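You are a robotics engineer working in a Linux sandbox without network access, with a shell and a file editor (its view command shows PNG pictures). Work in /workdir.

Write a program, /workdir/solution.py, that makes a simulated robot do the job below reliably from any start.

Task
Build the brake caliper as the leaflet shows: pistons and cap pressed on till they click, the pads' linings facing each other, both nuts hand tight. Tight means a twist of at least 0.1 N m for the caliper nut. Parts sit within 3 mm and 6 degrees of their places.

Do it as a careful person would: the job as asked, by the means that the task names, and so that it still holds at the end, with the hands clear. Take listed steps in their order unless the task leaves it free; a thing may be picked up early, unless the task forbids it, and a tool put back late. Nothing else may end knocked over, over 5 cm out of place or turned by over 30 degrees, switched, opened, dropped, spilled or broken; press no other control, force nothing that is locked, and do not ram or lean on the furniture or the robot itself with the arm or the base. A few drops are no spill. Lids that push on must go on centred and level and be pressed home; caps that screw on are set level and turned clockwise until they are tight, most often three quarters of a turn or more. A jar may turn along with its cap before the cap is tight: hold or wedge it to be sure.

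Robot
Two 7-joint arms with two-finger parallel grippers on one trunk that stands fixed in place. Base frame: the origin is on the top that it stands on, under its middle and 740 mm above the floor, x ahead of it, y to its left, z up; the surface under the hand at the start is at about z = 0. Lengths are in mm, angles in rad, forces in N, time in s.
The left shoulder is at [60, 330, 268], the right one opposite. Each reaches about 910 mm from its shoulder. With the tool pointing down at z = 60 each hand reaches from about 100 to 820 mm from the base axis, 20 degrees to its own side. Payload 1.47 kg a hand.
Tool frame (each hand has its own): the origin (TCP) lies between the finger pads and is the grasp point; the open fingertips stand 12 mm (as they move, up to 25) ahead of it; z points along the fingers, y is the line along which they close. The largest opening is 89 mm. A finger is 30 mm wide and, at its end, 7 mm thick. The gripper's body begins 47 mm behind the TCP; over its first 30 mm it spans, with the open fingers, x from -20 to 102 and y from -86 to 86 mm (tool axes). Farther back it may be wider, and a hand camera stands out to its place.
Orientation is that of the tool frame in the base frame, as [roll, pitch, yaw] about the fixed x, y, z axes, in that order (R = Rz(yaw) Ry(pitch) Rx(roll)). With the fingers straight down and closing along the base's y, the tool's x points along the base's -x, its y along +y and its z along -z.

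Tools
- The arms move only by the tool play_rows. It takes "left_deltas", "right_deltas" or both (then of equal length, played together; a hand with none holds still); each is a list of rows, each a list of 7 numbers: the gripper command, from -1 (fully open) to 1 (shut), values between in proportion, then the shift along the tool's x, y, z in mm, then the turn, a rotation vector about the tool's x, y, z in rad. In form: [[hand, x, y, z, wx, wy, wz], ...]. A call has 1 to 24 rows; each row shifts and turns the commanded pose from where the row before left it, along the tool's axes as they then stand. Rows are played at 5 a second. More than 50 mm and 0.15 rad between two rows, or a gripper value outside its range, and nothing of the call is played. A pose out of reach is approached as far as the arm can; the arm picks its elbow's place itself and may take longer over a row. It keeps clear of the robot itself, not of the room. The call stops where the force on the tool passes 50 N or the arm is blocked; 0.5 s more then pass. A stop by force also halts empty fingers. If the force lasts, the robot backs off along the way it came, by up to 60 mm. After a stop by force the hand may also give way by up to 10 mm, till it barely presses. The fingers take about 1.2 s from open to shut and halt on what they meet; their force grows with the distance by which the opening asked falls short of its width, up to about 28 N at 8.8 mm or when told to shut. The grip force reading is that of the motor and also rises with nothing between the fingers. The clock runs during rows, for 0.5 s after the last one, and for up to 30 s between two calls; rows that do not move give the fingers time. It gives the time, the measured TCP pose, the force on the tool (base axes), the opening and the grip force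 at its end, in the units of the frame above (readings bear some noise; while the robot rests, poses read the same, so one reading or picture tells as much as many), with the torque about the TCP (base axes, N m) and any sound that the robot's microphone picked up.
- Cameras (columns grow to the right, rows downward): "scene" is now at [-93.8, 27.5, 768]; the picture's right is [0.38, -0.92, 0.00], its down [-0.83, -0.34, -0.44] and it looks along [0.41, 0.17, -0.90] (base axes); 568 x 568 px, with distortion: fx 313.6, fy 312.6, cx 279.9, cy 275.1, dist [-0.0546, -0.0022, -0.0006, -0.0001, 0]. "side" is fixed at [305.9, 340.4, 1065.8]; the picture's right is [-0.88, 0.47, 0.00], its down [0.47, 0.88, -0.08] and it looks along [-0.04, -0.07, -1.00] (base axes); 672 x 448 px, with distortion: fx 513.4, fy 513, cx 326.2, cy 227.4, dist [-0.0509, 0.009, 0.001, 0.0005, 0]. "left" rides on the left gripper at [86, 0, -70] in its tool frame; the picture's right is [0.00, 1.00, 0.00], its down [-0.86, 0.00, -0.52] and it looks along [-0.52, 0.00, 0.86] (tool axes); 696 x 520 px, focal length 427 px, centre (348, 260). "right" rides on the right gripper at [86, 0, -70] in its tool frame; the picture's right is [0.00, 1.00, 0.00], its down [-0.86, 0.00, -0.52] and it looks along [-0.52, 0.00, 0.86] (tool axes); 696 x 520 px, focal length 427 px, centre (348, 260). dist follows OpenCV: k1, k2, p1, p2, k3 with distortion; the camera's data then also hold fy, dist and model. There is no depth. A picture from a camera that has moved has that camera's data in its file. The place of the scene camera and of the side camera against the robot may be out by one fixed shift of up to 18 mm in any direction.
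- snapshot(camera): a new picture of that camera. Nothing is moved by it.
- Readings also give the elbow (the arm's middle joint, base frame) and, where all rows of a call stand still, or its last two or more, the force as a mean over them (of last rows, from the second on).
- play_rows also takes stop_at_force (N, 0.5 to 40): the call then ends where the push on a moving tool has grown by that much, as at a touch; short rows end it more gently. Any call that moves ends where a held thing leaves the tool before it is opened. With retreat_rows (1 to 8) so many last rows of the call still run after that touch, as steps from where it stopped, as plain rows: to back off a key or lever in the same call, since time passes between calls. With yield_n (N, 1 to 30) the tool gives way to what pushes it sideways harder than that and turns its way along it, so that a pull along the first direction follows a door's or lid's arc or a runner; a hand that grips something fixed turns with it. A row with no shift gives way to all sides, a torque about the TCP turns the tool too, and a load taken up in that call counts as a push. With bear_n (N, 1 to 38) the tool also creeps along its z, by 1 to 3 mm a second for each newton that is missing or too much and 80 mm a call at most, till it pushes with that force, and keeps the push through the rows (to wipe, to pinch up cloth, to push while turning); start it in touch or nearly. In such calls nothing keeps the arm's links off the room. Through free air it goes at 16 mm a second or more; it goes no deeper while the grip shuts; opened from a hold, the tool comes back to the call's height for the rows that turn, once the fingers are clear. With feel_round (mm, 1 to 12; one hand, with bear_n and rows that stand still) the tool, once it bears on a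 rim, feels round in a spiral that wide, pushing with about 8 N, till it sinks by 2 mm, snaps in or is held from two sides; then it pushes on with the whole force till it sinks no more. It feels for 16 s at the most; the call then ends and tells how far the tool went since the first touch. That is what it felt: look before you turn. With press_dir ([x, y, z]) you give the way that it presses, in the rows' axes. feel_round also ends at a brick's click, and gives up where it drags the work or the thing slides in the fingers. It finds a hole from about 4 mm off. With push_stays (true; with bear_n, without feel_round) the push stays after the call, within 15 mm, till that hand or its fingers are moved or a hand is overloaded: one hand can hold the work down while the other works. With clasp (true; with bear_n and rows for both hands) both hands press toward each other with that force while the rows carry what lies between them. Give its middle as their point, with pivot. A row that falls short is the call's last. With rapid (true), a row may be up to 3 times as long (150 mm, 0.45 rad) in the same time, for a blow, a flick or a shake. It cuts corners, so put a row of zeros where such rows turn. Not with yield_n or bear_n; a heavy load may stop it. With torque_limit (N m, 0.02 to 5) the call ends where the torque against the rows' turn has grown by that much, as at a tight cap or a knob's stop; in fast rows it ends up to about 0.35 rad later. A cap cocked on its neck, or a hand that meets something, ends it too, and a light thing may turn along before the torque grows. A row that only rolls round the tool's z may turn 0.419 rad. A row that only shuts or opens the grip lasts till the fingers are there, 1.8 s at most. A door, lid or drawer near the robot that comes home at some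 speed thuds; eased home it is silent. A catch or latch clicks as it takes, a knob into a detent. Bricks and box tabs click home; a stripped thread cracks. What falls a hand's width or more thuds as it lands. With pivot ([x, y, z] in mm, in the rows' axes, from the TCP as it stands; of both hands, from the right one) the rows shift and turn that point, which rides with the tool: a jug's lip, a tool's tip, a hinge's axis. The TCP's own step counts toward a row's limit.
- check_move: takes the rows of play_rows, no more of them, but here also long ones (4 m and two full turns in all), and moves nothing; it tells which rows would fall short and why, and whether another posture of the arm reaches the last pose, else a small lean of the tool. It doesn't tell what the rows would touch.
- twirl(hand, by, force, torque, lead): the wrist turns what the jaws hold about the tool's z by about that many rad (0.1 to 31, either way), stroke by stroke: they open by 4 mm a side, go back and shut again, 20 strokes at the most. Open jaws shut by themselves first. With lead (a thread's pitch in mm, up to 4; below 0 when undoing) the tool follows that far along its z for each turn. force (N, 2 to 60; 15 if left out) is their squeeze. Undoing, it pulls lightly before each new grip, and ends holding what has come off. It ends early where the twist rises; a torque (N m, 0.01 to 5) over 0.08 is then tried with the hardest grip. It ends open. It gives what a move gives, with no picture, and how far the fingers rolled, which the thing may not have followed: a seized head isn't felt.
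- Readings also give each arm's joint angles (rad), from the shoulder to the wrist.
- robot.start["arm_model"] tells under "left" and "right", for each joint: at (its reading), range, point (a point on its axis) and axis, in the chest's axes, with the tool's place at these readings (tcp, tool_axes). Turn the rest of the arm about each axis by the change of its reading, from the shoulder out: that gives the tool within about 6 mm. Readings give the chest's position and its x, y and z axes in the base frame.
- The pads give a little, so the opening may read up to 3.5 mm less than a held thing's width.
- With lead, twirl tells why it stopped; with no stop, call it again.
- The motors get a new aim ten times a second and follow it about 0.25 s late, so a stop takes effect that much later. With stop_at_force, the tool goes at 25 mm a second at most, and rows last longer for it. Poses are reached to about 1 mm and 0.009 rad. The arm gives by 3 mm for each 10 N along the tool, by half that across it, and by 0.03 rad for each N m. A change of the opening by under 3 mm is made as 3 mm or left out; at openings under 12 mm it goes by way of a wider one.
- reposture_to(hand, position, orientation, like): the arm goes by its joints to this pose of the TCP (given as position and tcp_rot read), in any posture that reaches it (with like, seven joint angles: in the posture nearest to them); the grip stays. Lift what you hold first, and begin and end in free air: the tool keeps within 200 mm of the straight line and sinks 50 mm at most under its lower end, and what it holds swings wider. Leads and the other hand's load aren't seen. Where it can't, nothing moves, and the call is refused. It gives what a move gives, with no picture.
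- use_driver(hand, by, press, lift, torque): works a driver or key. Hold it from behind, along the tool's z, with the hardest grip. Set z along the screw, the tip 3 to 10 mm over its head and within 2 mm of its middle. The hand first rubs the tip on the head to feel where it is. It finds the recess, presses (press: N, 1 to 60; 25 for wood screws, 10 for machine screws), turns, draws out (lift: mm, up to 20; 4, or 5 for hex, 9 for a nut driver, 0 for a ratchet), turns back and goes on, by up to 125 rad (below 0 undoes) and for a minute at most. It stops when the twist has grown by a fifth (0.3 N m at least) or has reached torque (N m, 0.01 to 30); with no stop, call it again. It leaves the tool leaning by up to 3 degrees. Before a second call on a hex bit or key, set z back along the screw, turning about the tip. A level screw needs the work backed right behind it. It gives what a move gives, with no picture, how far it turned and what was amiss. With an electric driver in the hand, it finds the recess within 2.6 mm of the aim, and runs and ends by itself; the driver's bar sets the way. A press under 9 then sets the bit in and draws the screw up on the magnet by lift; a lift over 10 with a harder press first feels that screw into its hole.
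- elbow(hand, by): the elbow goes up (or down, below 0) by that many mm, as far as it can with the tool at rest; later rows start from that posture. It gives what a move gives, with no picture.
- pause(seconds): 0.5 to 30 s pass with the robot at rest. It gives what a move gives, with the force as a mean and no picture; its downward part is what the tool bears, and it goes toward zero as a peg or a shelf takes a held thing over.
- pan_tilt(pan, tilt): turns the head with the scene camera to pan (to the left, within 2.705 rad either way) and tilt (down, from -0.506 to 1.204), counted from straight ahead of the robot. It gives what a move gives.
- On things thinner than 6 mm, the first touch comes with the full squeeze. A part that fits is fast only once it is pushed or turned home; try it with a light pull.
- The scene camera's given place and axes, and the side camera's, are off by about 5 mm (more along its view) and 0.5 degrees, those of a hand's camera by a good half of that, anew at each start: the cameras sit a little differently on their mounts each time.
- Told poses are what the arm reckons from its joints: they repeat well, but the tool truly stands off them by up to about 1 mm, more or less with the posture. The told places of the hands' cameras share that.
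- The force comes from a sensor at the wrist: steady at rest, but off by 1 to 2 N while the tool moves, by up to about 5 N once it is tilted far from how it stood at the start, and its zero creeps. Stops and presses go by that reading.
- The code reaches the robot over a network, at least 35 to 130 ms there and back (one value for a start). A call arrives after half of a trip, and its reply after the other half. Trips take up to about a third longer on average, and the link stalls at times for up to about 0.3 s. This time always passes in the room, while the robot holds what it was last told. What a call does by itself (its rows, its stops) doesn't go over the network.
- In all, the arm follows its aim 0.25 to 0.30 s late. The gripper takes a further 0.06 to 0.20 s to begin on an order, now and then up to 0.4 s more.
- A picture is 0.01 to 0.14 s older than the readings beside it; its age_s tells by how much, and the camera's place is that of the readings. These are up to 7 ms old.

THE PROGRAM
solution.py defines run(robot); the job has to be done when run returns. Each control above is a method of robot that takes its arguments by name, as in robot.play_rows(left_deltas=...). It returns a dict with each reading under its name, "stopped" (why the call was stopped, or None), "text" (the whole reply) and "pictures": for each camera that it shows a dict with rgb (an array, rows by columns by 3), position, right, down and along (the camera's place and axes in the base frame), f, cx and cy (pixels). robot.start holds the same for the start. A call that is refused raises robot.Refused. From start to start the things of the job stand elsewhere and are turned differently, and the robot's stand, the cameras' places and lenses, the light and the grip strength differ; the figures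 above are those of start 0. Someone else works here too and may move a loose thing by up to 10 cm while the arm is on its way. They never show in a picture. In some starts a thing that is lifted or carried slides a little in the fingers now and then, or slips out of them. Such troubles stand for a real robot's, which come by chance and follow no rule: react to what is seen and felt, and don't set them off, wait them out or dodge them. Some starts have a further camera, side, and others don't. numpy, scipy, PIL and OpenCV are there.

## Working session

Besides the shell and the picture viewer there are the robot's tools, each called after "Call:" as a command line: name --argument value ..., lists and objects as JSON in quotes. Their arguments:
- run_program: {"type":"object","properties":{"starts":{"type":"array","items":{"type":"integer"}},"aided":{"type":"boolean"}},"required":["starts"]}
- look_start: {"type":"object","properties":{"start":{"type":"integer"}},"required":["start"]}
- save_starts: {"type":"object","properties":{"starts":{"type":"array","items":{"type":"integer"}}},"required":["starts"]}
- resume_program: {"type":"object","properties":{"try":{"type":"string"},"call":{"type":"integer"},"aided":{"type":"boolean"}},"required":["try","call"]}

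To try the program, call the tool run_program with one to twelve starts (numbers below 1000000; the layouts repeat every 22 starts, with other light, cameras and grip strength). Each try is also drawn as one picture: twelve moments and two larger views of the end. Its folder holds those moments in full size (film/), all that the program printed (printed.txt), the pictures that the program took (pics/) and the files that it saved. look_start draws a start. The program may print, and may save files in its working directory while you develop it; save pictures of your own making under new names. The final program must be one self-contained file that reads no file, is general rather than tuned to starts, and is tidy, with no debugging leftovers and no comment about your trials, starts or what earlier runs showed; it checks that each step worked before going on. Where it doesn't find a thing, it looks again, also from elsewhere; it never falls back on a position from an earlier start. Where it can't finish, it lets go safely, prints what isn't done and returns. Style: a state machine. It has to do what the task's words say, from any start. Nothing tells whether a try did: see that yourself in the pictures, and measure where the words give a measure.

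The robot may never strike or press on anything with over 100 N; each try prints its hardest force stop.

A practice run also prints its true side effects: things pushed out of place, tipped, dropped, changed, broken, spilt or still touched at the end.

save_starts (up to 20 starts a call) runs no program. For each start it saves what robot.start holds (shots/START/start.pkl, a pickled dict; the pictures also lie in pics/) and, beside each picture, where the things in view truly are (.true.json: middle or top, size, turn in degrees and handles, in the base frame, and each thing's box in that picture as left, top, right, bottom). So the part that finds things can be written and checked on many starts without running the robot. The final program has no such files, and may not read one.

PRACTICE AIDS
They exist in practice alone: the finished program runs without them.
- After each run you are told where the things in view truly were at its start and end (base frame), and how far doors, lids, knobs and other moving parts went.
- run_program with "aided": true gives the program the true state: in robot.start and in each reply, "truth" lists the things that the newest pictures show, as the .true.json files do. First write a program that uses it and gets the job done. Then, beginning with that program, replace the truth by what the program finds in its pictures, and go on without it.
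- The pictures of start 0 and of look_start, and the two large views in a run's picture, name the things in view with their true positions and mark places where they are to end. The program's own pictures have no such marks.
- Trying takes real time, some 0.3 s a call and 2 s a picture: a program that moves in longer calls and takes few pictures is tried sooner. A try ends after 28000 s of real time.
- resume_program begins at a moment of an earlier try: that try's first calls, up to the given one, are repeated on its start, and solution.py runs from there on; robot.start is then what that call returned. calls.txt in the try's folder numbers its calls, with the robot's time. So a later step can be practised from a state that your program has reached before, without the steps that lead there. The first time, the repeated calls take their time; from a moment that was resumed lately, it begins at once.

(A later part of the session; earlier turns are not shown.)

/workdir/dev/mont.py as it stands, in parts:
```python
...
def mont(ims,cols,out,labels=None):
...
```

```bash
cd /workdir && cat dev/src/c_vision.py && cat dev/src/e_kin.py
```

```text
# --------------------------------------------------------------------------- pictures

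class View:
    """A picture with its camera; `blind` marks the pixels that show the robot's own fingers."""

    def __init__(self, picture, pose):
        self.rgb, self.pose = picture["rgb"], pose
        self.focal = np.array([picture["f"], picture.get("fy", picture["f"])])
        self.middle = np.array([picture["cx"], picture["cy"]]) - 0.5
        self.warp = picture.get("dist", (0, 0))[:2]
        self.size = np.array(self.rgb.shape[1::-1])
        self.blind = np.zeros(self.rgb.shape[:2], np.uint8)
        self.smooth = cv2.GaussianBlur(self.rgb.astype(np.float32), (0, 0), 0.7)
        self._directions = None

    @property
    def eye(self):
        return self.pose[:3, 3]

    def project(self, points):
        local = (points - self.eye) @ self.pose[:3, :3]
        flat = local[..., :2] / np.maximum(local[..., 2:], 1.0)
        square = np.minimum((flat ** 2).sum(-1, keepdims=True), 3.0)
        return flat * (1 + self.warp[0] * square + self.warp[1] * square ** 2) * self.focal + self.middle

    def on_plane(self, pixels, z):
        seen = flat = (np.asarray(pixels, float) - self.middle) / self.focal
        for _ in range(5):
            square = (flat ** 2).sum(-1, keepdims=True)
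            flat = seen / (1 + self.warp[0] * square + self.warp[1] * square ** 2)
        rays = flat @ self.pose[:3, :2].T + self.pose[:3, 2]
        return self.eye + rays * (z - self.eye[2]) / np.minimum(rays[..., 2:], -0.05)

    def shows(self, pixels, border=3):
        inside = ((pixels > border) & (pixels < self.size - 1 - border)).all(-1)
        index = np.clip(pixels, 0, self.size - 1).astype(int)
        return inside & (self.blind[index[..., 1], index[..., 0]] == 0)

    def scale_at(self, point):
        """Pixels to the millimetre."""
        return self.focal[0] / max((point - self.eye) @ self.pose[:3, 2], 1.0)

    @property
    def directions(self):
        """For each pixel the doubled angle of its edge's normal as a complex number, 0 where it is flat."""
        if self._directions is None:
            tone = np.log(self.smooth + 25)
            gx, gy = (cv2.Sobel(tone, cv2.CV_32F, dx, 1 - dx, scale=1 / 8) for dx in (1, 0))
            power = (gx * gx + gy * gy).sum(2)
            floor = max(8 * np.median(power), 3e-4)
            self._directions = ((gx * gx - gy * gy).sum(2) + 2j * (gx * gy).sum(2)) / (power + floor)
            self._directions[self.blind > 0] = 0
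        return self._directions


def sample(image, pixels):
    grid = np.asarray(pixels, np.float32).reshape(len(pixels), -1, 2)
    values = cv2.remap(image, grid, None, cv2.INTER_LINEAR, borderMode=cv2.BORDER_REPLICATE)
    return values.reshape(*np.shape(pixels)[:-1], -1)


def drawn_edges(view, shape, pose, others=(), outline_only=False):
    """The edge samples of a shape that a view should show: indices, pixels and normals in the picture."""
    index = shape.visible(apply(inverse(pose), view.eye), outline_only)
    for other, other_pose in others:
        into = inverse(other_pose)
        index = index[~other.hides(apply(into @ pose, shape.points[index]), apply(into, view.eye))]
    pixels = view.project(apply(pose, shape.points[index]))
    along = view.project(apply(pose, shape.points[index] + shape.tangents[index])) - pixels
    kept = norm(along) > 0.3 * view.scale_at(apply(pose, shape.centre))
    return index[kept], pixels[kept], unit(along[kept]) @ [[0, 1], [-1, 0]]


def measured_edges(view, shape, pose, reach, others=(), outline_only=False):
    """Follows each drawn edge sample up to `reach` pixels to the edge in the picture.

    Gives the samples' points, the pixels found, the normals and how clear each edge is (0 to 1).
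    """
    index, pixels, normals = drawn_edges(view, shape, pose, others, outline_only)
    kept = view.shows(pixels)
    index, pixels, normals = index[kept], pixels[kept], normals[kept]
    if len(index) == 0:
        return np.zeros((0, 3)), pixels, normals, np.zeros(0)
    offsets = np.arange(-np.ceil(reach) - 2, np.ceil(reach) + 2.1, 0.5)
    line = pixels[:, None] + normals[:, None] * offsets[:, None]
    sideways = (normals @ [[0, 1], [-1, 0]])[:, None]
    profile = np.mean([sample(view.smooth, line + sideways * k) for k in (-1, 0, 1)], axis=0)
    profile /= profile.mean(1, keepdims=True) + 25
    step = norm(profile[:, 4:-2] - profile[:, 2:-4])
    ridge = (profile[:, 3:-3] - np.maximum(profile[:, :-6], profile[:, 6:]))[..., 1:].sum(2)
    strength = np.where(shape.is_line[index, None], ridge, step)
    before, here, after = strength[:, :-2], strength[:, 1:-1], strength[:, 2:]
    offsets = offsets[4:-4]
    clarity = np.maximum(here, 0) / (np.maximum(here, 0) + 0.06) * ((here >= before) & (here > after))
    best = np.arange(len(index)), (clarity * np.exp(-0.7 * (offsets / reach) ** 2)).argmax(1)
    fine = 0.25 * (after[best] - before[best]) / np.maximum(2 * here[best] - before[best] - after[best], 1e-6)
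    found = pixels + normals * (offsets[best[1]] + np.clip(fine, -0.25, 0.25))[:, None]
    return shape.points[index], found, normals, clarity[best]


def fit(views, shape, pose, slack, reaches=(6, 4, 2.5, 1.5), others=(), outline_only=False):
    """Moves a pose till the shape's edges lie on those in the views.

    `slack` tells how far each of the six coordinates may be out.
    """
    start, stiffness = pose, 1 / np.square(slack)
    for reach in reaches:
        edges = [measured_edges(view, shape, pose, reach, others, outline_only) for view in views]
        for _ in range(4):
            matrix, pull = np.diag(stiffness), -stiffness * difference(pose, start)
            for view, (points, found, normals, clarity) in zip(views, edges):
                world = apply(pose, points)
                pixels = view.project(world)
                miss = ((found - pixels) * normals).sum(1)
                slope = np.stack([((view.project(world + 0.1 * axis) - pixels) * normals).sum(1) * 10
                                  for axis in (X, Y, Z)], 1)
                jacobian = np.c_[slope, np.cross(world - pose[:3, 3], slope)]
                weight = clarity ** 2 / (1 + (miss / (0.4 * reach)) ** 2) ** 2
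                matrix += (jacobian.T * weight) @ jacobian
                pull += (jacobian.T * weight) @ miss
            pose = nudged(pose, np.linalg.solve(matrix, pull))
    return pose


def likeness(view, shape, pose, others=(), outline_only=False):
    """How well the picture's edges run along the shape's (1 at best), and what share of them is in view."""
    index, pixels, normals = drawn_edges(view, shape, pose, others, outline_only)
    kept = view.shows(pixels)
    if kept.sum() < 8:
        return 0.0, 0.0
    pixels, normals = pixels[kept], normals[kept]
    near = np.round(pixels[:, None] + normals[:, None] * np.array([[-0.8], [0], [0.8]])).astype(int)
    expected = (normals @ [1, -1j]) ** 2
    return float((view.directions[near[..., 1], near[..., 0]] * expected[:, None]).real.max(1).mean()), kept.mean()


def slide(view, shape, pose, radius, others=(), outline_only=False):
    """Slides the shape's drawn edges up to `radius` pixels over the picture: the best score and its shift."""
    _, pixels, normals = drawn_edges(view, shape, pose, others, outline_only)
    if len(pixels) < 8:
        return 0.0, np.zeros(2)
    radius = int(radius)
    pixels = np.round(np.clip(pixels, -view.size, 2 * view.size)).astype(int)
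    low, high = pixels.min(0), pixels.max(0) + 1
    pattern = np.zeros((high - low)[::-1], np.complex64)
    np.add.at(pattern, (pixels[:, 1] - low[1], pixels[:, 0] - low[0]), (normals @ [1, 1j]) ** 2 / len(pixels))
    planes = [a.view(np.float32).reshape(*a.shape, 2) for a in (view.directions, pattern)]
    cut = np.float32([[1, 0, radius - low[0]], [0, 1, radius - low[1]]])
    window = cv2.warpAffine(planes[0], cut, tuple(high - low + 2 * radius), flags=cv2.INTER_NEAREST)
    _, score, _, where = cv2.minMaxLoc(cv2.matchTemplate(window, planes[1], cv2.TM_CCORR))
    return score, np.array(where, float) - radius


def search(view, shape, poses, radius, others=()):
    """Slides each pose up to `radius` mm level with the table: (score, pose) pairs, the best first."""
    results = []
    for pose in poses:
        centre = apply(pose, shape.points.mean(0))
        score, offset = slide(view, shape, pose, radius * view.scale_at(centre), others)
        results.append((score, shift(*(view.on_plane(view.project(centre) + offset, centre[2]) - centre)) @ pose))
    return sorted(results, key=lambda result: -result[0])


# --------------------------------------------------------------------------- the arms' kinematics

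WIDEST = 88.9
UPPER_ARM, FOREARM, WRIST = np.array([52.5, 0, 293]), np.array([-77.5, 0, 342.5]), np.array([-76, 0, 247])
DOWN = turn(PI * Y)


def beads(*balls, step=1.0):
    """Fills a chain of balls (x, y, z, radius) with more of them, `step` radii apart."""
    balls = np.array(balls, float)
    chain = [balls[:1]]
    for a, b in zip(balls, balls[1:]):
        chain.append(np.linspace(a, b, int(np.ceil(norm(b[:3] - a[:3]) / (step * min(a[3], b[3])))) + 1)[1:])
    return np.vstack(chain)


LINK_BALLS = [
    beads((0, 0, -250, 50), (0, 0, -30, 48), (0, -15, 0, 48)),
    beads((0, 62, 0, 48), (0, 72, 90, 38), (0, 0, 175, 48), step=1.4),
    beads((-52.5, 0, -100, 46), (-48, 5, -45, 46), (0, 18, 0, 47), step=1.6),
    beads((0, -75, 0, 42), (-65, -70, 45, 40), (-77.5, 0, 100, 46), (-77.5, 0, 190, 44), step=1.2),
    beads((0, 0, -160, 42), (0, -60, -85, 27), (0, -62, 0, 34), step=1.8),
    beads((0, 0, 0, 36), (-76, 0, 8, 42), (-76, 0, 85, 42)),
]
HEAD_BALLS = np.vstack([beads((0, 0, 10, 46), (0, 0, 70, 46)), beads((45, 0, 105, 32), (-50, 10, 130, 45)),
                        beads((-15, 0, 140, 32), (-140, 0, 700, 32), step=1.5), [(-130, 0, 800, 150)]])


def finger_length(gap):
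    """How far the fingertips stand ahead of the TCP: they swing forward as they close."""
    return np.sqrt(55.0 ** 2 - (gap / 2 - 9.0) ** 2) - 29.7


def hand_balls(gap):
    """The hand as balls in the tool frame: the bulky ones, and the fine ones of the fingers."""
    half, tip = gap / 2, finger_length(gap)
    bulky = [(92, 0, -83, 23), (55, 0, -112, 14), (-42, 0, -103, 26)]
    fine = []
    for side in (1, -1):
        bulky += [(0, 24 * side, -79, 34), (0, 18 * side, -125, 39), (0, side * (44 + 0.75 * half), -45 - 0.55 * half, 14)]
        fine += [(x, side * (half + 3.4), tip - z, 3.4) for x in np.linspace(-12.6, 12.6, 7) for z in (3.4, 9, 16, 25, 36)]
        fine += [(x, side * (half + 10), tip - z, 5) for x in (-3.5, 3.5) for z in (14, 22, 31)]
        fine += [(0, side * (half + 12), tip - 43, 11), (0, side * (half + 26), tip - 59, 11)]
    return np.array(bulky, float), np.array(fine, float)


def about(axis, angles):
    """A stack of turns about y (1) or z (2)."""
    i, j = (axis + 1) % 3, (axis + 2) % 3
    turns = np.zeros((len(angles), 3, 3))
    turns[:, axis, axis] = 1
    turns[:, i, i] = turns[:, j, j] = np.cos(angles)
    turns[:, j, i] = np.sin(angles)
    turns[:, i, j] = -turns[:, j, i]
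    return turns


def placed_balls(rotations, origins, balls):
    centres = balls[:, :3] @ rotations.transpose(0, 2, 1) + origins[:, None]
    return np.concatenate([centres, np.broadcast_to(balls[:, 3:], centres.shape[:2] + (1,))], 2)


def gap_between(a, b):
    """The least distance between two sets of balls, for each entry of a stack."""
    square = (a[..., :3] ** 2).sum(-1)[..., :, None] + (b[..., :3] ** 2).sum(-1)[..., None, :] \
        - 2 * a[..., :3] @ np.swapaxes(b[..., :3], -1, -2)
    return (np.sqrt(np.maximum(square, 0)) - a[..., :, None, 3] - b[..., None, :, 3]).min((-1, -2))


class Chain:
    """One arm's joints and links. Postures are stacks of seven joint readings."""

    def __init__(self, model, chest):
        self.mirror = np.sign(model["axis"][0][2])
        self.signs = np.array([self.mirror, 1] * 3 + [self.mirror])
        self.shoulder = np.add(model["point"][0], chest)
        self.low, self.high = np.array(model["range"]).T
        self.link_balls = [balls * [1, self.mirror, 1, 1] for balls in LINK_BALLS]

    def links(self, postures):
        """Axes and origin of each link; the last is the tool."""
        angles = np.atleast_2d(postures) * self.signs + [0, 0, 0, 0, 0, 0, PI]
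        axes = list(itertools.accumulate((about(2 - i % 2, angles[:, i]) for i in range(7)), np.matmul))
        shoulder = np.tile(self.shoulder, (len(angles), 1))
        elbow = shoulder + axes[2] @ UPPER_ARM
        wrist = elbow + axes[3] @ FOREARM
        return axes, [shoulder, shoulder, elbow, elbow, wrist, wrist, wrist + axes[5] @ WRIST]

    def tool(self, posture):
        axes, origins = self.links(posture)
        return frame(axes[6][0], origins[6][0])

    def balls(self, postures, *on_tool):
        """The balls of each link, then those of each set that rides on the tool."""
        axes, origins = self.links(postures)
        return [placed_balls(axes[min(i, 6)], origins[min(i, 6)], balls)
                for i, balls in enumerate([*self.link_balls, *on_tool])]

    def headroom(self, postures):
        return np.minimum(postures - self.low, self.high - postures)

    def postures_for(self, pose):
        """Postures all along the arm's self-motion that put the tool at the pose."""
        q7 = np.linspace(self.low[6], self.high[6], 700)
        hand = pose[:3, :3] @ about(2, -q7 - PI)
        back = np.einsum("nji,nj->ni", hand, self.shoulder - pose[:3, 3] + hand @ WRIST)
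        a, b = norm(UPPER_ARM), norm(FOREARM)
        found = []
        with np.errstate(invalid="ignore"):
            q4 = angle_between(UPPER_ARM, FOREARM) + np.arccos((norm(back) ** 2 - a * a - b * b) / (2 * a * b))
            folded = -FOREARM - about(1, -q4) @ UPPER_ARM
            roll = np.arcsin(-back[:, 1] / folded[:, 0])
            for q5 in (roll, PI - roll):
                q6 = np.arctan2(folded[:, 0] * np.cos(q5), folded[:, 2]) - np.arctan2(back[:, 0], back[:, 2])
                upper = hand @ about(1, -q6) @ about(2, -q5) @ about(1, -q4)
                q1, q3 = np.arctan2(upper[:, 1, 2], upper[:, 0, 2]), np.arctan2(upper[:, 2, 1], -upper[:, 2, 0])
                q2 = np.arccos(upper[:, 2, 2])
                found += [np.c_[q1, q2, q3, q4, q5, q6, q7], np.c_[q1 + PI, -q2, q3 + PI, q4, q5, q6, q7]]
            found = ((np.vstack(found) + PI) % (2 * PI) - PI) * self.signs
            found = found[(self.headroom(found) > 0.05).all(1)]
        return found[np.unique(np.round(found[:, [0, 2, 4]] / 0.35), axis=0, return_index=True)[1]]

    def follow(self, postures, pose):
        """Where each posture gets to if the tool moves on to the pose by the least joint motion, and its miss."""
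        postures = np.array(postures, ndmin=2)
        for _ in range(40):
            axes, origins = self.links(postures)
            miss = np.c_[(pose[:3, 3] - origins[6]) / 300, rotvec(pose[:3, :3] @ axes[6].transpose(0, 2, 1))]
            if np.median(norm(miss)) < 1e-4:
                break
            joints = np.stack([axes[i][:, :, 2 - i % 2] for i in range(7)], 1)
            levers = origins[6][:, None] - np.stack([origins[i] for i in (0, 0, 0, 2, 4, 4, 6)], 1)
            jacobian = np.concatenate([np.cross(joints, levers) / 300, joints], 2)
            miss *= np.minimum(1, 0.15 / np.maximum(norm(miss), 1e-9))[:, None]
            gram = jacobian.transpose(0, 2, 1) @ jacobian + 1e-3 * np.eye(6)
            postures += (jacobian @ np.linalg.solve(gram, miss[..., None]))[..., 0]
        return postures, norm(miss) * 300
```

```bash
cd /workdir && cat dev/common.py && cat dev/lib0.py && cat dev/geo_body.py && cat dev/geo_parts.py && cat dev/geo_fing.py
```

```text
import glob,os,sys,pickle
D=os.path.dirname(os.path.abspath(__file__)); sys.path.insert(0,D)
for _f in sorted(glob.glob(D+'/src/*.py')): exec(compile(open(_f).read(),_f,'exec'))
from mont import mont
np.set_printoptions(precision=2,suppress=True,linewidth=200)
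def camT(c): return frame(Rotation.from_matrix(np.array([c['right'],c['down'],c['along']]).T).as_matrix(),c['position'])
def tcpT(o,h): return frame(Rotation.from_euler('xyz',o[h+'_tcp_rot']).as_matrix(),o[h+'_position'])
_a=np.arcsin(.517)
M0=frame(np.array([[0,1,0],[-np.cos(_a),0,-np.sin(_a)],[-np.sin(_a),0,np.cos(_a)]]).T,[86,0,-70])
def overlay(view,items,size=400,pad=10,flip=True,gamma=1,oo=False,box=None):
    px=[drawn_edges(view,s,p,outline_only=oo)[1] for s,p in items]; al=np.vstack(px)
    lo,hi=(al.min(0)-pad,al.max(0)+pad) if box is None else (np.array(box[:2]),np.array(box[2:])); k=size/(hi-lo).max()
    A=np.float32([[k,0,-lo[0]*k],[0,k,-lo[1]*k]])
    im=cv2.warpAffine(np.ascontiguousarray(view.rgb[:,:,::-1]),A,tuple(np.ceil((hi-lo)*k).astype(int)),flags=cv2.INTER_CUBIC)
    if gamma!=1: im=(255*(im/255.)**gamma).astype(np.uint8)
    for i,p in enumerate(px):
        for q in (p-lo)*k: cv2.circle(im,tuple(np.round(q*16).astype(int)),10,[(0,255,0),(255,255,0),(255,0,255)][i%3],-1,cv2.LINE_AA,4)
    return np.ascontiguousarray(im[::-1,::-1]) if flip else im
import numpy as np, cv2, pickle, json, time
from scipy.spatial.transform import Rotation as Rot
def Rz(a): return Rot.from_euler('z',a).as_matrix()
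def Ry(a): return Rot.from_euler('y',a).as_matrix()
def Rx(a): return Rot.from_euler('x',a).as_matrix()
DOWN=np.diag([-1.,1,-1])
CAM=np.array([86.,0,-70])
class Arm:
    def __init__(s,robot,name):
        s.r=robot; s.n=name; s.g=-1.; s.upd(robot.start); s.sync()
    def upd(s,o):
        s.o=o; n=s.n
        s.p=np.array(o[n+'_position'],float); s.R=Rot.from_euler('xyz',o[n+'_tcp_rot']).as_matrix()
        s.f=np.array(o[n+'_force']); s.gap=o[n+'_finger_gap']; s.q=np.array(o[n+'_joint angles'])
        return o
    def sync(s): s.cp=s.p.copy(); s.cR=s.R.copy()
    def rows(s,p,R,step=45,astep=0.14):
        p=np.array(p,float)
        rv=Rot.from_matrix(s.cR.T@R).as_rotvec()
        n=int(max(1,np.ceil(np.linalg.norm(p-s.cp)/step),np.ceil(np.linalg.norm(rv)/astep)))
        out=[];Rc=s.cR
        for i in range(n):
            out.append([s.g,*(Rc.T@(p-s.cp)/n),*(rv/n)]); Rc=Rc@Rot.from_rotvec(rv/n).as_matrix()
        return [[float(v) for v in r] for r in out]
    def play(s,rows,**k):
        return s.upd(s.r.play_rows(**{s.n+'_deltas':rows},**k))
    def go(s,p,R=None,step=45,astep=.14,hold=0,**k):
        R=s.cR if R is None else R
        rows=s.rows(p,R,step,astep)+[[s.g,0,0,0,0,0,0]]*hold
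        for i in range(0,len(rows),24):
            o=s.play(rows[i:i+24],**k)
            if o['stopped']: print('STOP',o['stopped']); s.sync(); return o
        s.cp=np.array(p,float); s.cR=R
        return o
    def grip(s,g,n=1):
        s.g=g; return s.play([[g,0,0,0,0,0,0]]*n)
    def cam(s,c,R):
        return s.go(np.array(c)-R@CAM,R)
    def snap(s):
        return s.r.snapshot(camera=s.n)
LOG=open('log.txt','w')
def log(*a):
    with np.printoptions(precision=3,suppress=True,linewidth=200): print(*a,file=LOG,flush=True)
SH=[]
def shot(A,tag,cam=None):
    o=A.r.pause(seconds=0.5); A.upd(o)
    cam=cam or A.n
    c=A.r.snapshot(camera=cam)['pictures'][cam]
    SH.append(dict(tag=tag,cam=cam,pic={k:c[k] for k in c},o={k:v for k,v in o.items() if k not in('pictures','text')}))
    log(len(SH)-1,tag,cam,A.p,A.cp,A.q)
def dump(): pickle.dump(SH,open('shots.pkl','wb'))
def look(A,t,d,yaw,pitch,tag=''):
    R=Rz(yaw)@Ry(pitch)@DOWN
    al=R@np.array([-.519,0,.855])
    c=np.array(t)-al*d
    A.cam(c,R); shot(A,tag)
from joint import *
import json
def body(g):
    ex,er,cx,cy,tx,zd,zt,bx,by,br,px,py,pr,sr,zs,zb,sx,ch,ty,z0=g
    out=hull(circle(er,(ex,0)),circle(er,(-ex,0)),rectangle(-cx,cx,-cy,cy))
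    deck=hull(rectangle(-cx,cx,-cy,cy),rectangle(-tx,tx,-ty,ty))
    L=[Layer(rectangle(-85,85,-55,55),0,zb,edges='t'),Layer(out,z0,zd-5,edges='b'),Layer(deck,zd-5,zd,[circle(pr,(s*px,py)) for s in(1,-1)],edges='t')]
    for s in (1,-1):
        L+=[Layer(hull(circle(er,(s*ex,0)),[[s*tx,ty],[s*tx,-ty]]),zd-5,zt,edges='t'),Layer(circle(sr,(s*sx,0)),zt,zs-1,edges='s'),Layer(circle(ch,(s*sx,0)),zs-1,zs,edges='t')]
    return Shape(L,1.5,[Layer(circle(br,(s*bx,by)),zd,zd,edges='t') for s in (1,-1)])
g=np.array([58,15,36,28,40,54,78,18,-6,16.7,25,20,3.75,4,116,10.,57,3,26,20])
if __name__=='__main__':
  S=pickle.load(open('runs/006_start14/shots.pkl','rb'))
  for src in ('cam','tcp'):
    obs=[]
    for s in S:
        if s['tag']=='body':
            obs.append((View(s['pic'],camT(s['pic'])),tcpT(s['o'],s['cam']) if src=='tcp' else camT(s['pic'])@inverse(M0),s['cam'],s['cam']))
    p=shift(314,103)@turn(Z*np.radians(-12))
    mounts={'left':M0,'right':M0}; poses={'left':p,'right':p}
    # coarse mount
    B=body(g)
    from scipy.optimize import least_squares
    for h in mounts:
        ob=[(T,inverse(v.pose)@fit([v],B,search(v,B,[p],10)[0][1],[5,5,3,.005,.005,.05])) for v,T,m,_ in obs if m==h]
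        x=least_squares(lambda x:np.concatenate([difference(T@nudged(M0,np.r_[x,0,0,0])@c,p)[:3] for T,c in ob]),np.zeros(3)).x
        mounts[h]=nudged(M0,np.r_[x,0,0,0])
    g2,B,J=joint(body,g,obs,mounts,poses)
    for h in mounts: print(src,h,difference(mounts[h],M0)*U,difference(poses[h],p)*U)
  print(J)
  pickle.dump(mounts,open('dev/m14.pkl','wb'))
  mont([overlay(obs[i][0],[(B,poses[obs[i][3]])],600) for i in (3,9)],2,'v/a.png')
from joint import *
import json
S=pickle.load(open('runs/006_start14/shots.pkl','rb')); M=pickle.load(open('dev/m14.pkl','rb'))
def ob(ids,p='p'): return [(View(S[i]['pic'],tcpT(S[i]['o'],S[i]['cam'])@M[S[i]['cam']]),tcpT(S[i]['o'],S[i]['cam']),S[i]['cam'],p) for i in ids]
def half(g):
    ex,er,cx,cy,h,hx,hr,bx,br,bz,nr,nz,tr,tz=g
    out=hull(circle(er,(ex,0)),circle(er,(-ex,0)),rectangle(-cx,cx,-cy,cy))
    return Shape([Layer(out,0,h,[circle(hr,(s*hx,0)) for s in (1,-1)],'tb')]+[Layer(circle(br,(s*bx,0)),h,bz,edges='t') for s in(1,-1)]+[Layer(circle(nr,corners=6),h,nz,edges='t'),Layer(circle(tr),nz,tz,edges='ts')],1.5)
def nut(g):
    fr,fz,hr,h,ir=g
    return Shape([Layer(circle(fr),0,fz,edges='t'),Layer(circle(hr,corners=6),fz,h,[circle(ir)],'ts')],1)
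def cap(g):
    r,h,tr,th,r0=g
    return Shape([Layer(circle(r0),0,5,edges='bs'),Layer(circle(r),5,h,edges='ts'),Layer(circle(tr),h,th,edges='t')],1)
def piston(g):
    r,h,ir=g
    return Shape([Layer(circle(r),3,h,[circle(ir)],edges='ts')],1.5)
def pin(g):
    r,h,tr,th=g
    return Shape([Layer(circle(r),15,h,edges='ts'),Layer(circle(tr),h,th,edges='t')],1.5)
def sock(g):
    r,h,ir=g
    return Shape([Layer(circle(r),0,h,[circle(ir)],edges='tbs')],1.5)
def pad(g):
    w,y0,y1,ro,t0,t1,ex,ey,er,hr=g
    return Shape([Layer(rectangle(-w,w,y0,y1,ro),t0,t1,edges='tb')]+[Layer(hull(circle(er,(s*ex,ey)),circle(er,(s*ex,y1-3))),t0-.0,t1,[circle(hr,(s*ex,ey))],'t') for s in(1,-1)],1.5)
ims=[]; tight=[.01]*3+[1e-5]*3
def go(make,g,obs,p,ps,rots=(0,),show=(0,1),ms=tight,mm=None):
    g=np.array(g,float); B=make(g); p=search(obs[0][0],B,[p@turn(Z*a) for a in rots],5)[0][1]; poses={'p':p}; mm=mm or dict(M)
    g,B,_=joint(make,g,obs,mm,poses,reaches=(5,4,3,2,2,1.5,1.5),mslack=ms,pslack=ps); print(make.__name__,poses['p'][:3,3],np.degrees(rotvec(poses['p'])),[round(likeness(o[0],B,poses['p'])[0],2) for o in obs])
    ims.extend(overlay(obs[i][0],[(B,poses['p'])],300,gamma=.7) for i in show)
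    return mm
fl=[2,2,.3,.003,.003,.1]
go(half,[57,16,40,28,22,57,4.3,18.5,13,24,5,26,2.5,36],ob([12,13,14,15,41]),shift(237,-196,9)@turn(Z*np.radians(143)),fl,show=(3,))
go(nut,[8.5,1.5,7.5,12,4.2],ob([7,8,9,10,11]),shift(274,-29,9),fl,np.arange(6)*PI/18,show=(1,))
go(cap,[6,12,5,13,6],ob([16,17,18,19]),shift(412,-197,9),fl,show=(0,))
go(piston,[16,22,12.5],ob([22,23,24,25]),shift(275,410,9),fl,show=(3,))
go(pin,[3.3,43,2,45],ob([26,27,28,29]),shift(275,290,9),[2,2,.3,.02,.02,.1],show=(3,))
go(sock,[8,14,4],ob([26,27,28,29]),shift(275,290,9),fl,show=(3,))
def old(f):
    c=json.load(open(f'runs/004_start3/pics/{f}.json')); c['rgb']=cv2.imread(f'runs/004_start3/pics/{f}.png')[:,:,::-1]; T=camT(c)
    return (View(c,T),T@inverse(M0),'m','p')
o=[old(f+'_left') for f in('077','080','091','094','097','101')]
g=np.array([38,-26,11,3,5,9,26,19,7,3.7]); B=pad(g); p=shift(271,180,18)@turn(-Z*PI/2)
from scipy.optimize import least_squares
oo=[(T,inverse(v.pose)@fit([v],B,search(v,B,[p],10)[0][1],[5,5,3,.005,.005,.05])) for v,T,m,_ in o]
x=least_squares(lambda x:np.concatenate([difference(T@nudged(M0,np.r_[x,0,0,0])@c,p)[:3] for T,c in oo]),np.zeros(3)).x
m=nudged(M0,np.r_[x,0,0,0]); o[0][0].pose=o[0][1]@m
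go(pad,g,o,p,fl,show=(2,5),ms=[3,3,3,.005,.005,.005],mm={'m':m})
mont(ims,4,'v/a.png')
v=ob([0])[0][0]; a=S[30]['pic']['rgb'][:,:,::-1]
im=[cv2.resize((255*(S[i]['pic']['rgb'][320:520,0:240,::-1]/255.)**.5).astype(np.uint8),None,fx=2.5,fy=2.5,interpolation=cv2.INTER_CUBIC) for i in (49,14)]
mont(im,2,'v/b.png')
from joint import *
S=pickle.load(open('runs/006_start14/shots.pkl','rb')); M=pickle.load(open('dev/m14.pkl','rb'))
FP=frame(np.array([Z,X,Y]).T)
def fing(g):
    y0,t0,w0,r0,y1,y2,t1,w1,r1=g
    L=[]
    for s in (1,-1):
        L+=[Layer(rectangle(-26,t0,-w0,w0,r0),*sorted((s*y0,s*y1)),edges='tb'),Layer(rectangle(-27,t1,-w1,w1,r1),*sorted((s*y1,s*y2)),edges='tbs')]
    B=Shape(L,1.)
    eye=apply(inverse(FP),M0[:3,3])
    beyond=(B.distance(B.points[:,None]-unit(eye-B.points)[:,None]*B.RAY_STEPS[:,None])<-.3).any(1)
    k=~beyond&(B.points[:,0]>np.where(abs(B.points[:,2])>48,0,-22))
    for n in('points','tangents','face_a','face_b','is_line','is_crease'): setattr(B,n,getattr(B,n)[k])
    return B
g=np.array([44.4,11,15,3,46.4,51.4,12,16,4.])
def one(v,B):
    v.pose=M0
    sc,off,d=max((slide(v,B,shift(*(M0[:3,2]*d))@FP,30,outline_only=True)+(d,) for d in range(-7,8)),key=lambda r:r[0])
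    p=shift(*(M0[:3,:3]@np.r_[off/v.scale_at(np.array([0,0,5.])),d]))@FP
    p=fit([v],B,p,[4,4,4,.01,.01,.01],(6,4,2.5,1.5),outline_only=True)
    return FP@inverse(p)@M0,likeness(v,B,p,outline_only=True)[0]
B=fing(g); obs=[];mounts={}
for s in os.listdir('shots'):
    d=pickle.load(open(f'shots/{s}/start.pkl','rb'))
    for h in('left','right'):
        v=View(d['pictures'][h],M0); mounts[s+h],sc=one(v,B); obs.append((v,np.eye(4),s+h,'p'))
poses={'p':FP}
g,B,_=joint(fing,g,obs,mounts,poses,reaches=(4,3,2,2,1.5,1.5),free=[1,2,3,5,6,7,8],pslack=[1e-3]*3+[1e-6]*3,jit=[1e-3]*3+[1e-6]*3,oo=True,mslack=[4,4,4,.02,.02,.02])
r=[one(o[0],B) for o in obs]
A=np.array([difference(m,M0)*U for m,_ in r]); print(A.mean(0),A.std(0),np.sort([x[1] for x in r])[:8])
for h in M:
    A=np.array([difference(one(View(s['pic'],M0),B)[0],M0)*U for s in S if s['cam']==h and s['o'][h+'_finger_gap']>88])
    print(h,np.median(A,0),A.std(0),difference(M[h],M0)*U)
v=obs[0][0]; v.pose=r[0][0]
mont([overlay(v,[(B,FP)],900,gamma=.6,oo=True)],1,'v/a.png')
```

View /workdir/start0/pics/000_scene.png

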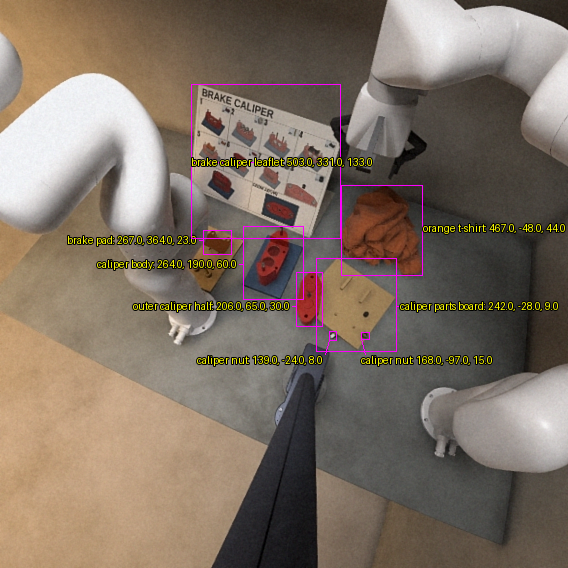

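```bash
cd /workdir && cat dev/mont.py && ls shots/0 shots/0/pics && python3 -c "
import json,glob
for f in sorted(glob.glob('shots/0/pics/*scene*.true.json')):
    print(open(f).read()[:2500])
"; ls runs/006_start14; cat dev/joint.py
```

```text
import cv2,numpy as np,sys,glob
def mont(ims,cols,out,labels=None):
    h=max(i.shape[0] for i in ims); w=max(i.shape[1] for i in ims)
    rows=(len(ims)+cols-1)//cols
    M=np.zeros((rows*h,cols*w,3),np.uint8)
    for k,i in enumerate(ims):
        if i.ndim==2: i=np.dstack([i]*3)
        M[k//cols*h:k//cols*h+i.shape[0],k%cols*w:k%cols*w+i.shape[1]]=i
        if labels: cv2.putText(M,str(labels[k]),(k%cols*w+3,k//cols*h+16),0,.55,(0,255,255),1,cv2.LINE_AA)
    cv2.imwrite(out,M)
if __name__=='__main__':
    # mont.py out cols scale crop(x0,y0,x1,y1 or -) files
    out,cols,sc,crop=sys.argv[1:5]; fs=sys.argv[5:]
    ims=[]
    for f in fs:
        i=cv2.imread(f)
        if 'left' in f or 'right' in f: i=i[::-1,::-1]
        if crop!='-':
            a=[int(v) for v in crop.split(',')]; i=i[a[1]:a[3],a[0]:a[2]]
        ims.append(cv2.resize(i,None,fx=float(sc),fy=float(sc),interpolation=cv2.INTER_CUBIC if float(sc)>1 else cv2.INTER_AREA))
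    mont(ims,int(cols),out,[f.split('/')[-1][:-4] for f in fs])
shots/0:
pics
start.pkl

shots/0/pics:
000_left.json
000_left.png
000_left.true.json
000_right.json
000_right.png
000_right.true.json
000_scene.json
000_scene.png
000_scene.true.json
000_side.json
000_side.png
000_side.true.json
{"time_s": 0.0, "things": [{"name": "caliper body", "centre": [264.0, 190.0, 60.0], "size": [170.0, 110.0, 120.0], "yaw": 180.0, "tilt": 0, "foot_top_z": [0.0, 120.0], "box": [243, 226, 303, 299]}, {"name": "brake pad", "centre": [276.0, 474.0, 23.0], "size": [76.0, 52.0, 9.0], "yaw": -95.0, "tilt": 0, "foot_top_z": [18.0, 27.0]}, {"name": "brake pad", "centre": [267.0, 364.0, 23.0], "size": [76.0, 52.0, 9.0], "yaw": 85.0, "tilt": 180, "foot_top_z": [18.0, 27.0], "box": [203, 230, 231, 254]}, {"name": "outer caliper half", "centre": [206.0, 65.0, 30.0], "size": [146.0, 56.0, 36.0], "yaw": 12.0, "tilt": 11, "foot_top_z": [2.0, 59.0], "box": [296, 272, 322, 326]}, {"name": "brake piston", "centre": [182.0, 502.0, 20.0], "size": [32.0, 32.0, 22.0], "yaw": -95.0, "tilt": 0, "foot_top_z": [9.0, 31.0]}, {"name": "caliper nut", "centre": [168.0, -97.0, 15.0], "size": [17.0, 17.0, 12.0], "yaw": 120.0, "tilt": 0, "foot_top_z": [9.0, 21.0], "box": [361, 332, 369, 339]}, {"name": "brake piston", "centre": [177.0, 439.0, 20.0], "size": [32.0, 32.0, 22.0], "yaw": -95.0, "tilt": 0, "foot_top_z": [9.0, 31.0]}, {"name": "caliper nut", "centre": [139.0, -24.0, 8.0], "size": [17.0, 17.0, 12.0], "yaw": 58.0, "tilt": 96, "foot_top_z": [-4.0, 19.0], "box": [329, 331, 336, 340]}, {"name": "bleed nipple cap", "centre": [222.0, -85.0, 16.0], "size": [12.0, 12.0, 13.0], "yaw": 9.0, "tilt": 0, "foot_top_z": [9.0, 22.0]}, {"name": "orange t-shirt", "centre": [467.0, -48.0, 44.0], "corners": [[551.0, -149.0, 2.0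], [530.0, 28.0, 61.0], [376.0, 23.0, 3.0], [402.0, -195.0, 7.0]], "top_z": 144.0, "own_corners": [[373.0, -56.0, 4.0], [477.0, -29.0, 2.0], [386.0, -177.0, 12.0], [398.0, 12.0, 1.0]], "lies_open": 0.12, "neck": [577.0, -80.0, 5.0], "box": [341, 185, 422, 275]}, {"name": "caliper parts board", "centre": [242.0, -28.0, 9.0], "size": [190.0, 180.0, 18.0], "yaw": -107.0, "tilt": 0, "foot_top_z": [0.0, 18.0], "box": [316, 258, 396, 351]}, {"name": "brake caliper leaflet", "centre": [503.0, 331.0, 133.0], "size": [420.0, 193.0, 265.0], "yaw": -95.0, "tilt": 0, "foot_top_z": [0.0, 265.0], "box": [191, 84, 340, 238]}]}
calls.txt
film
film.png
log.txt
pics
printed.txt
shots.pkl
solution.py
from common import *
from scipy.spatial import cKDTree
def dgeom(make,g,free):
    B=make(g); key=lambda s:np.c_[s.points,3*s.face_a,3*s.face_b]
    D=np.zeros((len(B.points),3,len(g)))
    for k in free:
        h=g.copy();h[k]+=.1; C=make(h); j=cKDTree(key(C)).query(key(B))[1] if len(C.points)!=len(B.points) or norm(C.points-B.points).max()>1 else np.arange(len(B.points))
        d=C.points[j]-B.points; t=unit(B.tangents+C.tangents[j]); d-=t*(d*t).sum(1)[:,None]; D[:,:,k]=np.clip(d/.1,-2,2)
    return B,D
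def joint(make,g,obs,mounts,poses,reaches=(8,6,5,4,3,2,2,1.5,1.5,1.5),free=None,mslack=[4,4,4,.01,.01,.01],pslack=[5,5,.5,.002,.002,.1],jit=[.15,.15,.15,.001,.001,.001],oo=False,gs=1.):
    """obs: list of (view, tool pose, mount key, pose key)"""
    free=range(len(g)) if free is None else free
    mk=list(mounts); pk=list(poses); J=[np.zeros(6) for o in obs]; ng=len(g); g=g.copy(); g0=g.copy()
    m0=dict(mounts);p0=dict(poses)
    N=ng+6*(len(mk)+len(pk)+len(obs)); sl=lambda i:slice(ng+6*i,ng+6*i+6)
    for reach in reaches:
        B,D=dgeom(make,g,free); H=np.zeros((N,N)); b=np.zeros(N); H[:ng,:ng]=np.eye(ng)/gs**2; b[:ng]=(g0-g)/gs**2*.1; allm=[]
        def prior(i,s,d): H[sl(i),sl(i)]+=np.diag(1/np.square(s)); b[sl(i)]-=d/np.square(s)
        for i,k in enumerate(mk): prior(i,mslack,difference(mounts[k],m0[k]))
        for i,k in enumerate(pk): prior(len(mk)+i,pslack,difference(poses[k],p0[k]))
        for i,(v,T,m,p) in enumerate(obs):
            io=len(mk)+len(pk)+i; prior(io,jit,J[i]); Tj=nudged(T,J[i]); v.pose=Tj@mounts[m]; P=poses[p]
            pts,found,n,c=measured_edges(v,B,P,reach,outline_only=oo); idx,px,_=drawn_edges(v,B,P,outline_only=oo); idx=idx[v.shows(px)]
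            w=apply(P,pts); px=v.project(w); miss=((found-px)*n).sum(1)
            s=np.stack([((v.project(w+.1*a)-px)*n).sum(1)*10 for a in (X,Y,Z)],1)
            A=np.zeros((len(w),N)); A[:,:ng]=np.einsum('ni,nik->nk',s@P[:3,:3],D[idx])
            A[:,sl(len(mk)+pk.index(p))]=np.c_[s,np.cross(w-P[:3,3],s)]
            A[:,sl(io)]=-np.c_[s,np.cross(w-Tj[:3,3],s)]
            A[:,sl(mk.index(m))]=-np.c_[s@Tj[:3,:3],np.cross(w-v.eye,s)@Tj[:3,:3]]
            wt=c**2/(1+(miss/(.4*reach))**2)**(2 if reach<3 else 1); H+=(A.T*wt)@A; b+=(A.T*wt)@miss; allm+=list(abs(miss[c>.4]))
        x=np.linalg.solve(H,b); g=g+x[:ng]
        for i,k in enumerate(mk): mounts[k]=nudged(mounts[k],x[sl(i)])
        for i,k in enumerate(pk): poses[k]=nudged(poses[k],x[sl(len(mk)+i)])
        for i in range(len(obs)): J[i]=J[i]+x[sl(len(mk)+len(pk)+i)]
    for i,(v,T,m,p) in enumerate(obs): v.pose=nudged(T,J[i])@mounts[m]
    u=np.array([1,1,1,1e3,1e3,1e3])
    print('g',g,'miss',np.median(allm).round(3),'jit',np.std(J,0)*u)
    return g,make(g),np.array(J)*u
U=np.array([1,1,1,1e3,1e3,1e3])
```

```bash
cd /workdir && python3 -c "
import sys; sys.path.insert(0,'dev')
from common import *
S=pickle.load(open('runs/006_start14/shots.pkl','rb'))
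print([(i,s['tag'],s['cam']) for i,s in enumerate(S)])
mont([cv2.resize(S[i]['pic']['rgb'][::-1,::-1,::-1],None,fx=.75,fy=.75,interpolation=cv2.INTER_AREA) for i in (3,8,14,17,25,29)],3,'v/a.png')
"
```

```text
[(0, 'body', 'right'), (1, 'body', 'right'), (2, 'body', 'right'), (3, 'body', 'right'), (4, 'body', 'right'), (5, 'body', 'right'), (6, 'body', 'right'), (7, 'nut', 'right'), (8, 'nut', 'right'), (9, 'nut', 'right'), (10, 'nut', 'right'), (11, 'nut', 'right'), (12, 'half', 'right'), (13, 'half', 'right'), (14, 'half', 'right'), (15, 'half', 'right'), (16, 'cap', 'right'), (17, 'cap', 'right'), (18, 'cap', 'right'), (19, 'cap', 'right'), (20, 'nut2', 'right'), (21, 'nut2', 'right'), (22, 'piston', 'left'), (23, 'piston', 'left'), (24, 'piston', 'left'), (25, 'piston', 'left'), (26, 'pin', 'left'), (27, 'pin', 'left'), (28, 'pin', 'left'), (29, 'pin', 'left'), (30, 'body', 'left'), (31, 'body', 'left'), (32, 'body', 'left'), (33, 'body', 'left'), (34, 'body', 'left'), (35, 'body', 'left'), (36, 'body', 'left'), (37, 'grip_a', 'left'), (38, 'grip_a', 'left'), (39, 'grip_a', 'left'), (40, 'grip_b', 'left'), (41, 'own', 'right'), (42, 'grip_b', 'left'), (43, 'own', 'right'), (44, 'grip_b', 'left'), (45, 'own', 'right'), (46, 'grip_b', 'left'), (47, 'own', 'right'), (48, 'grip_b', 'left'), (49, 'own', 'right'), (50, 'arm', 'left'), (51, 'arm', 'left'), (52, 'arm', 'scene'), (53, 'arm', 'scene'), (54, 'arm', 'side')]
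```

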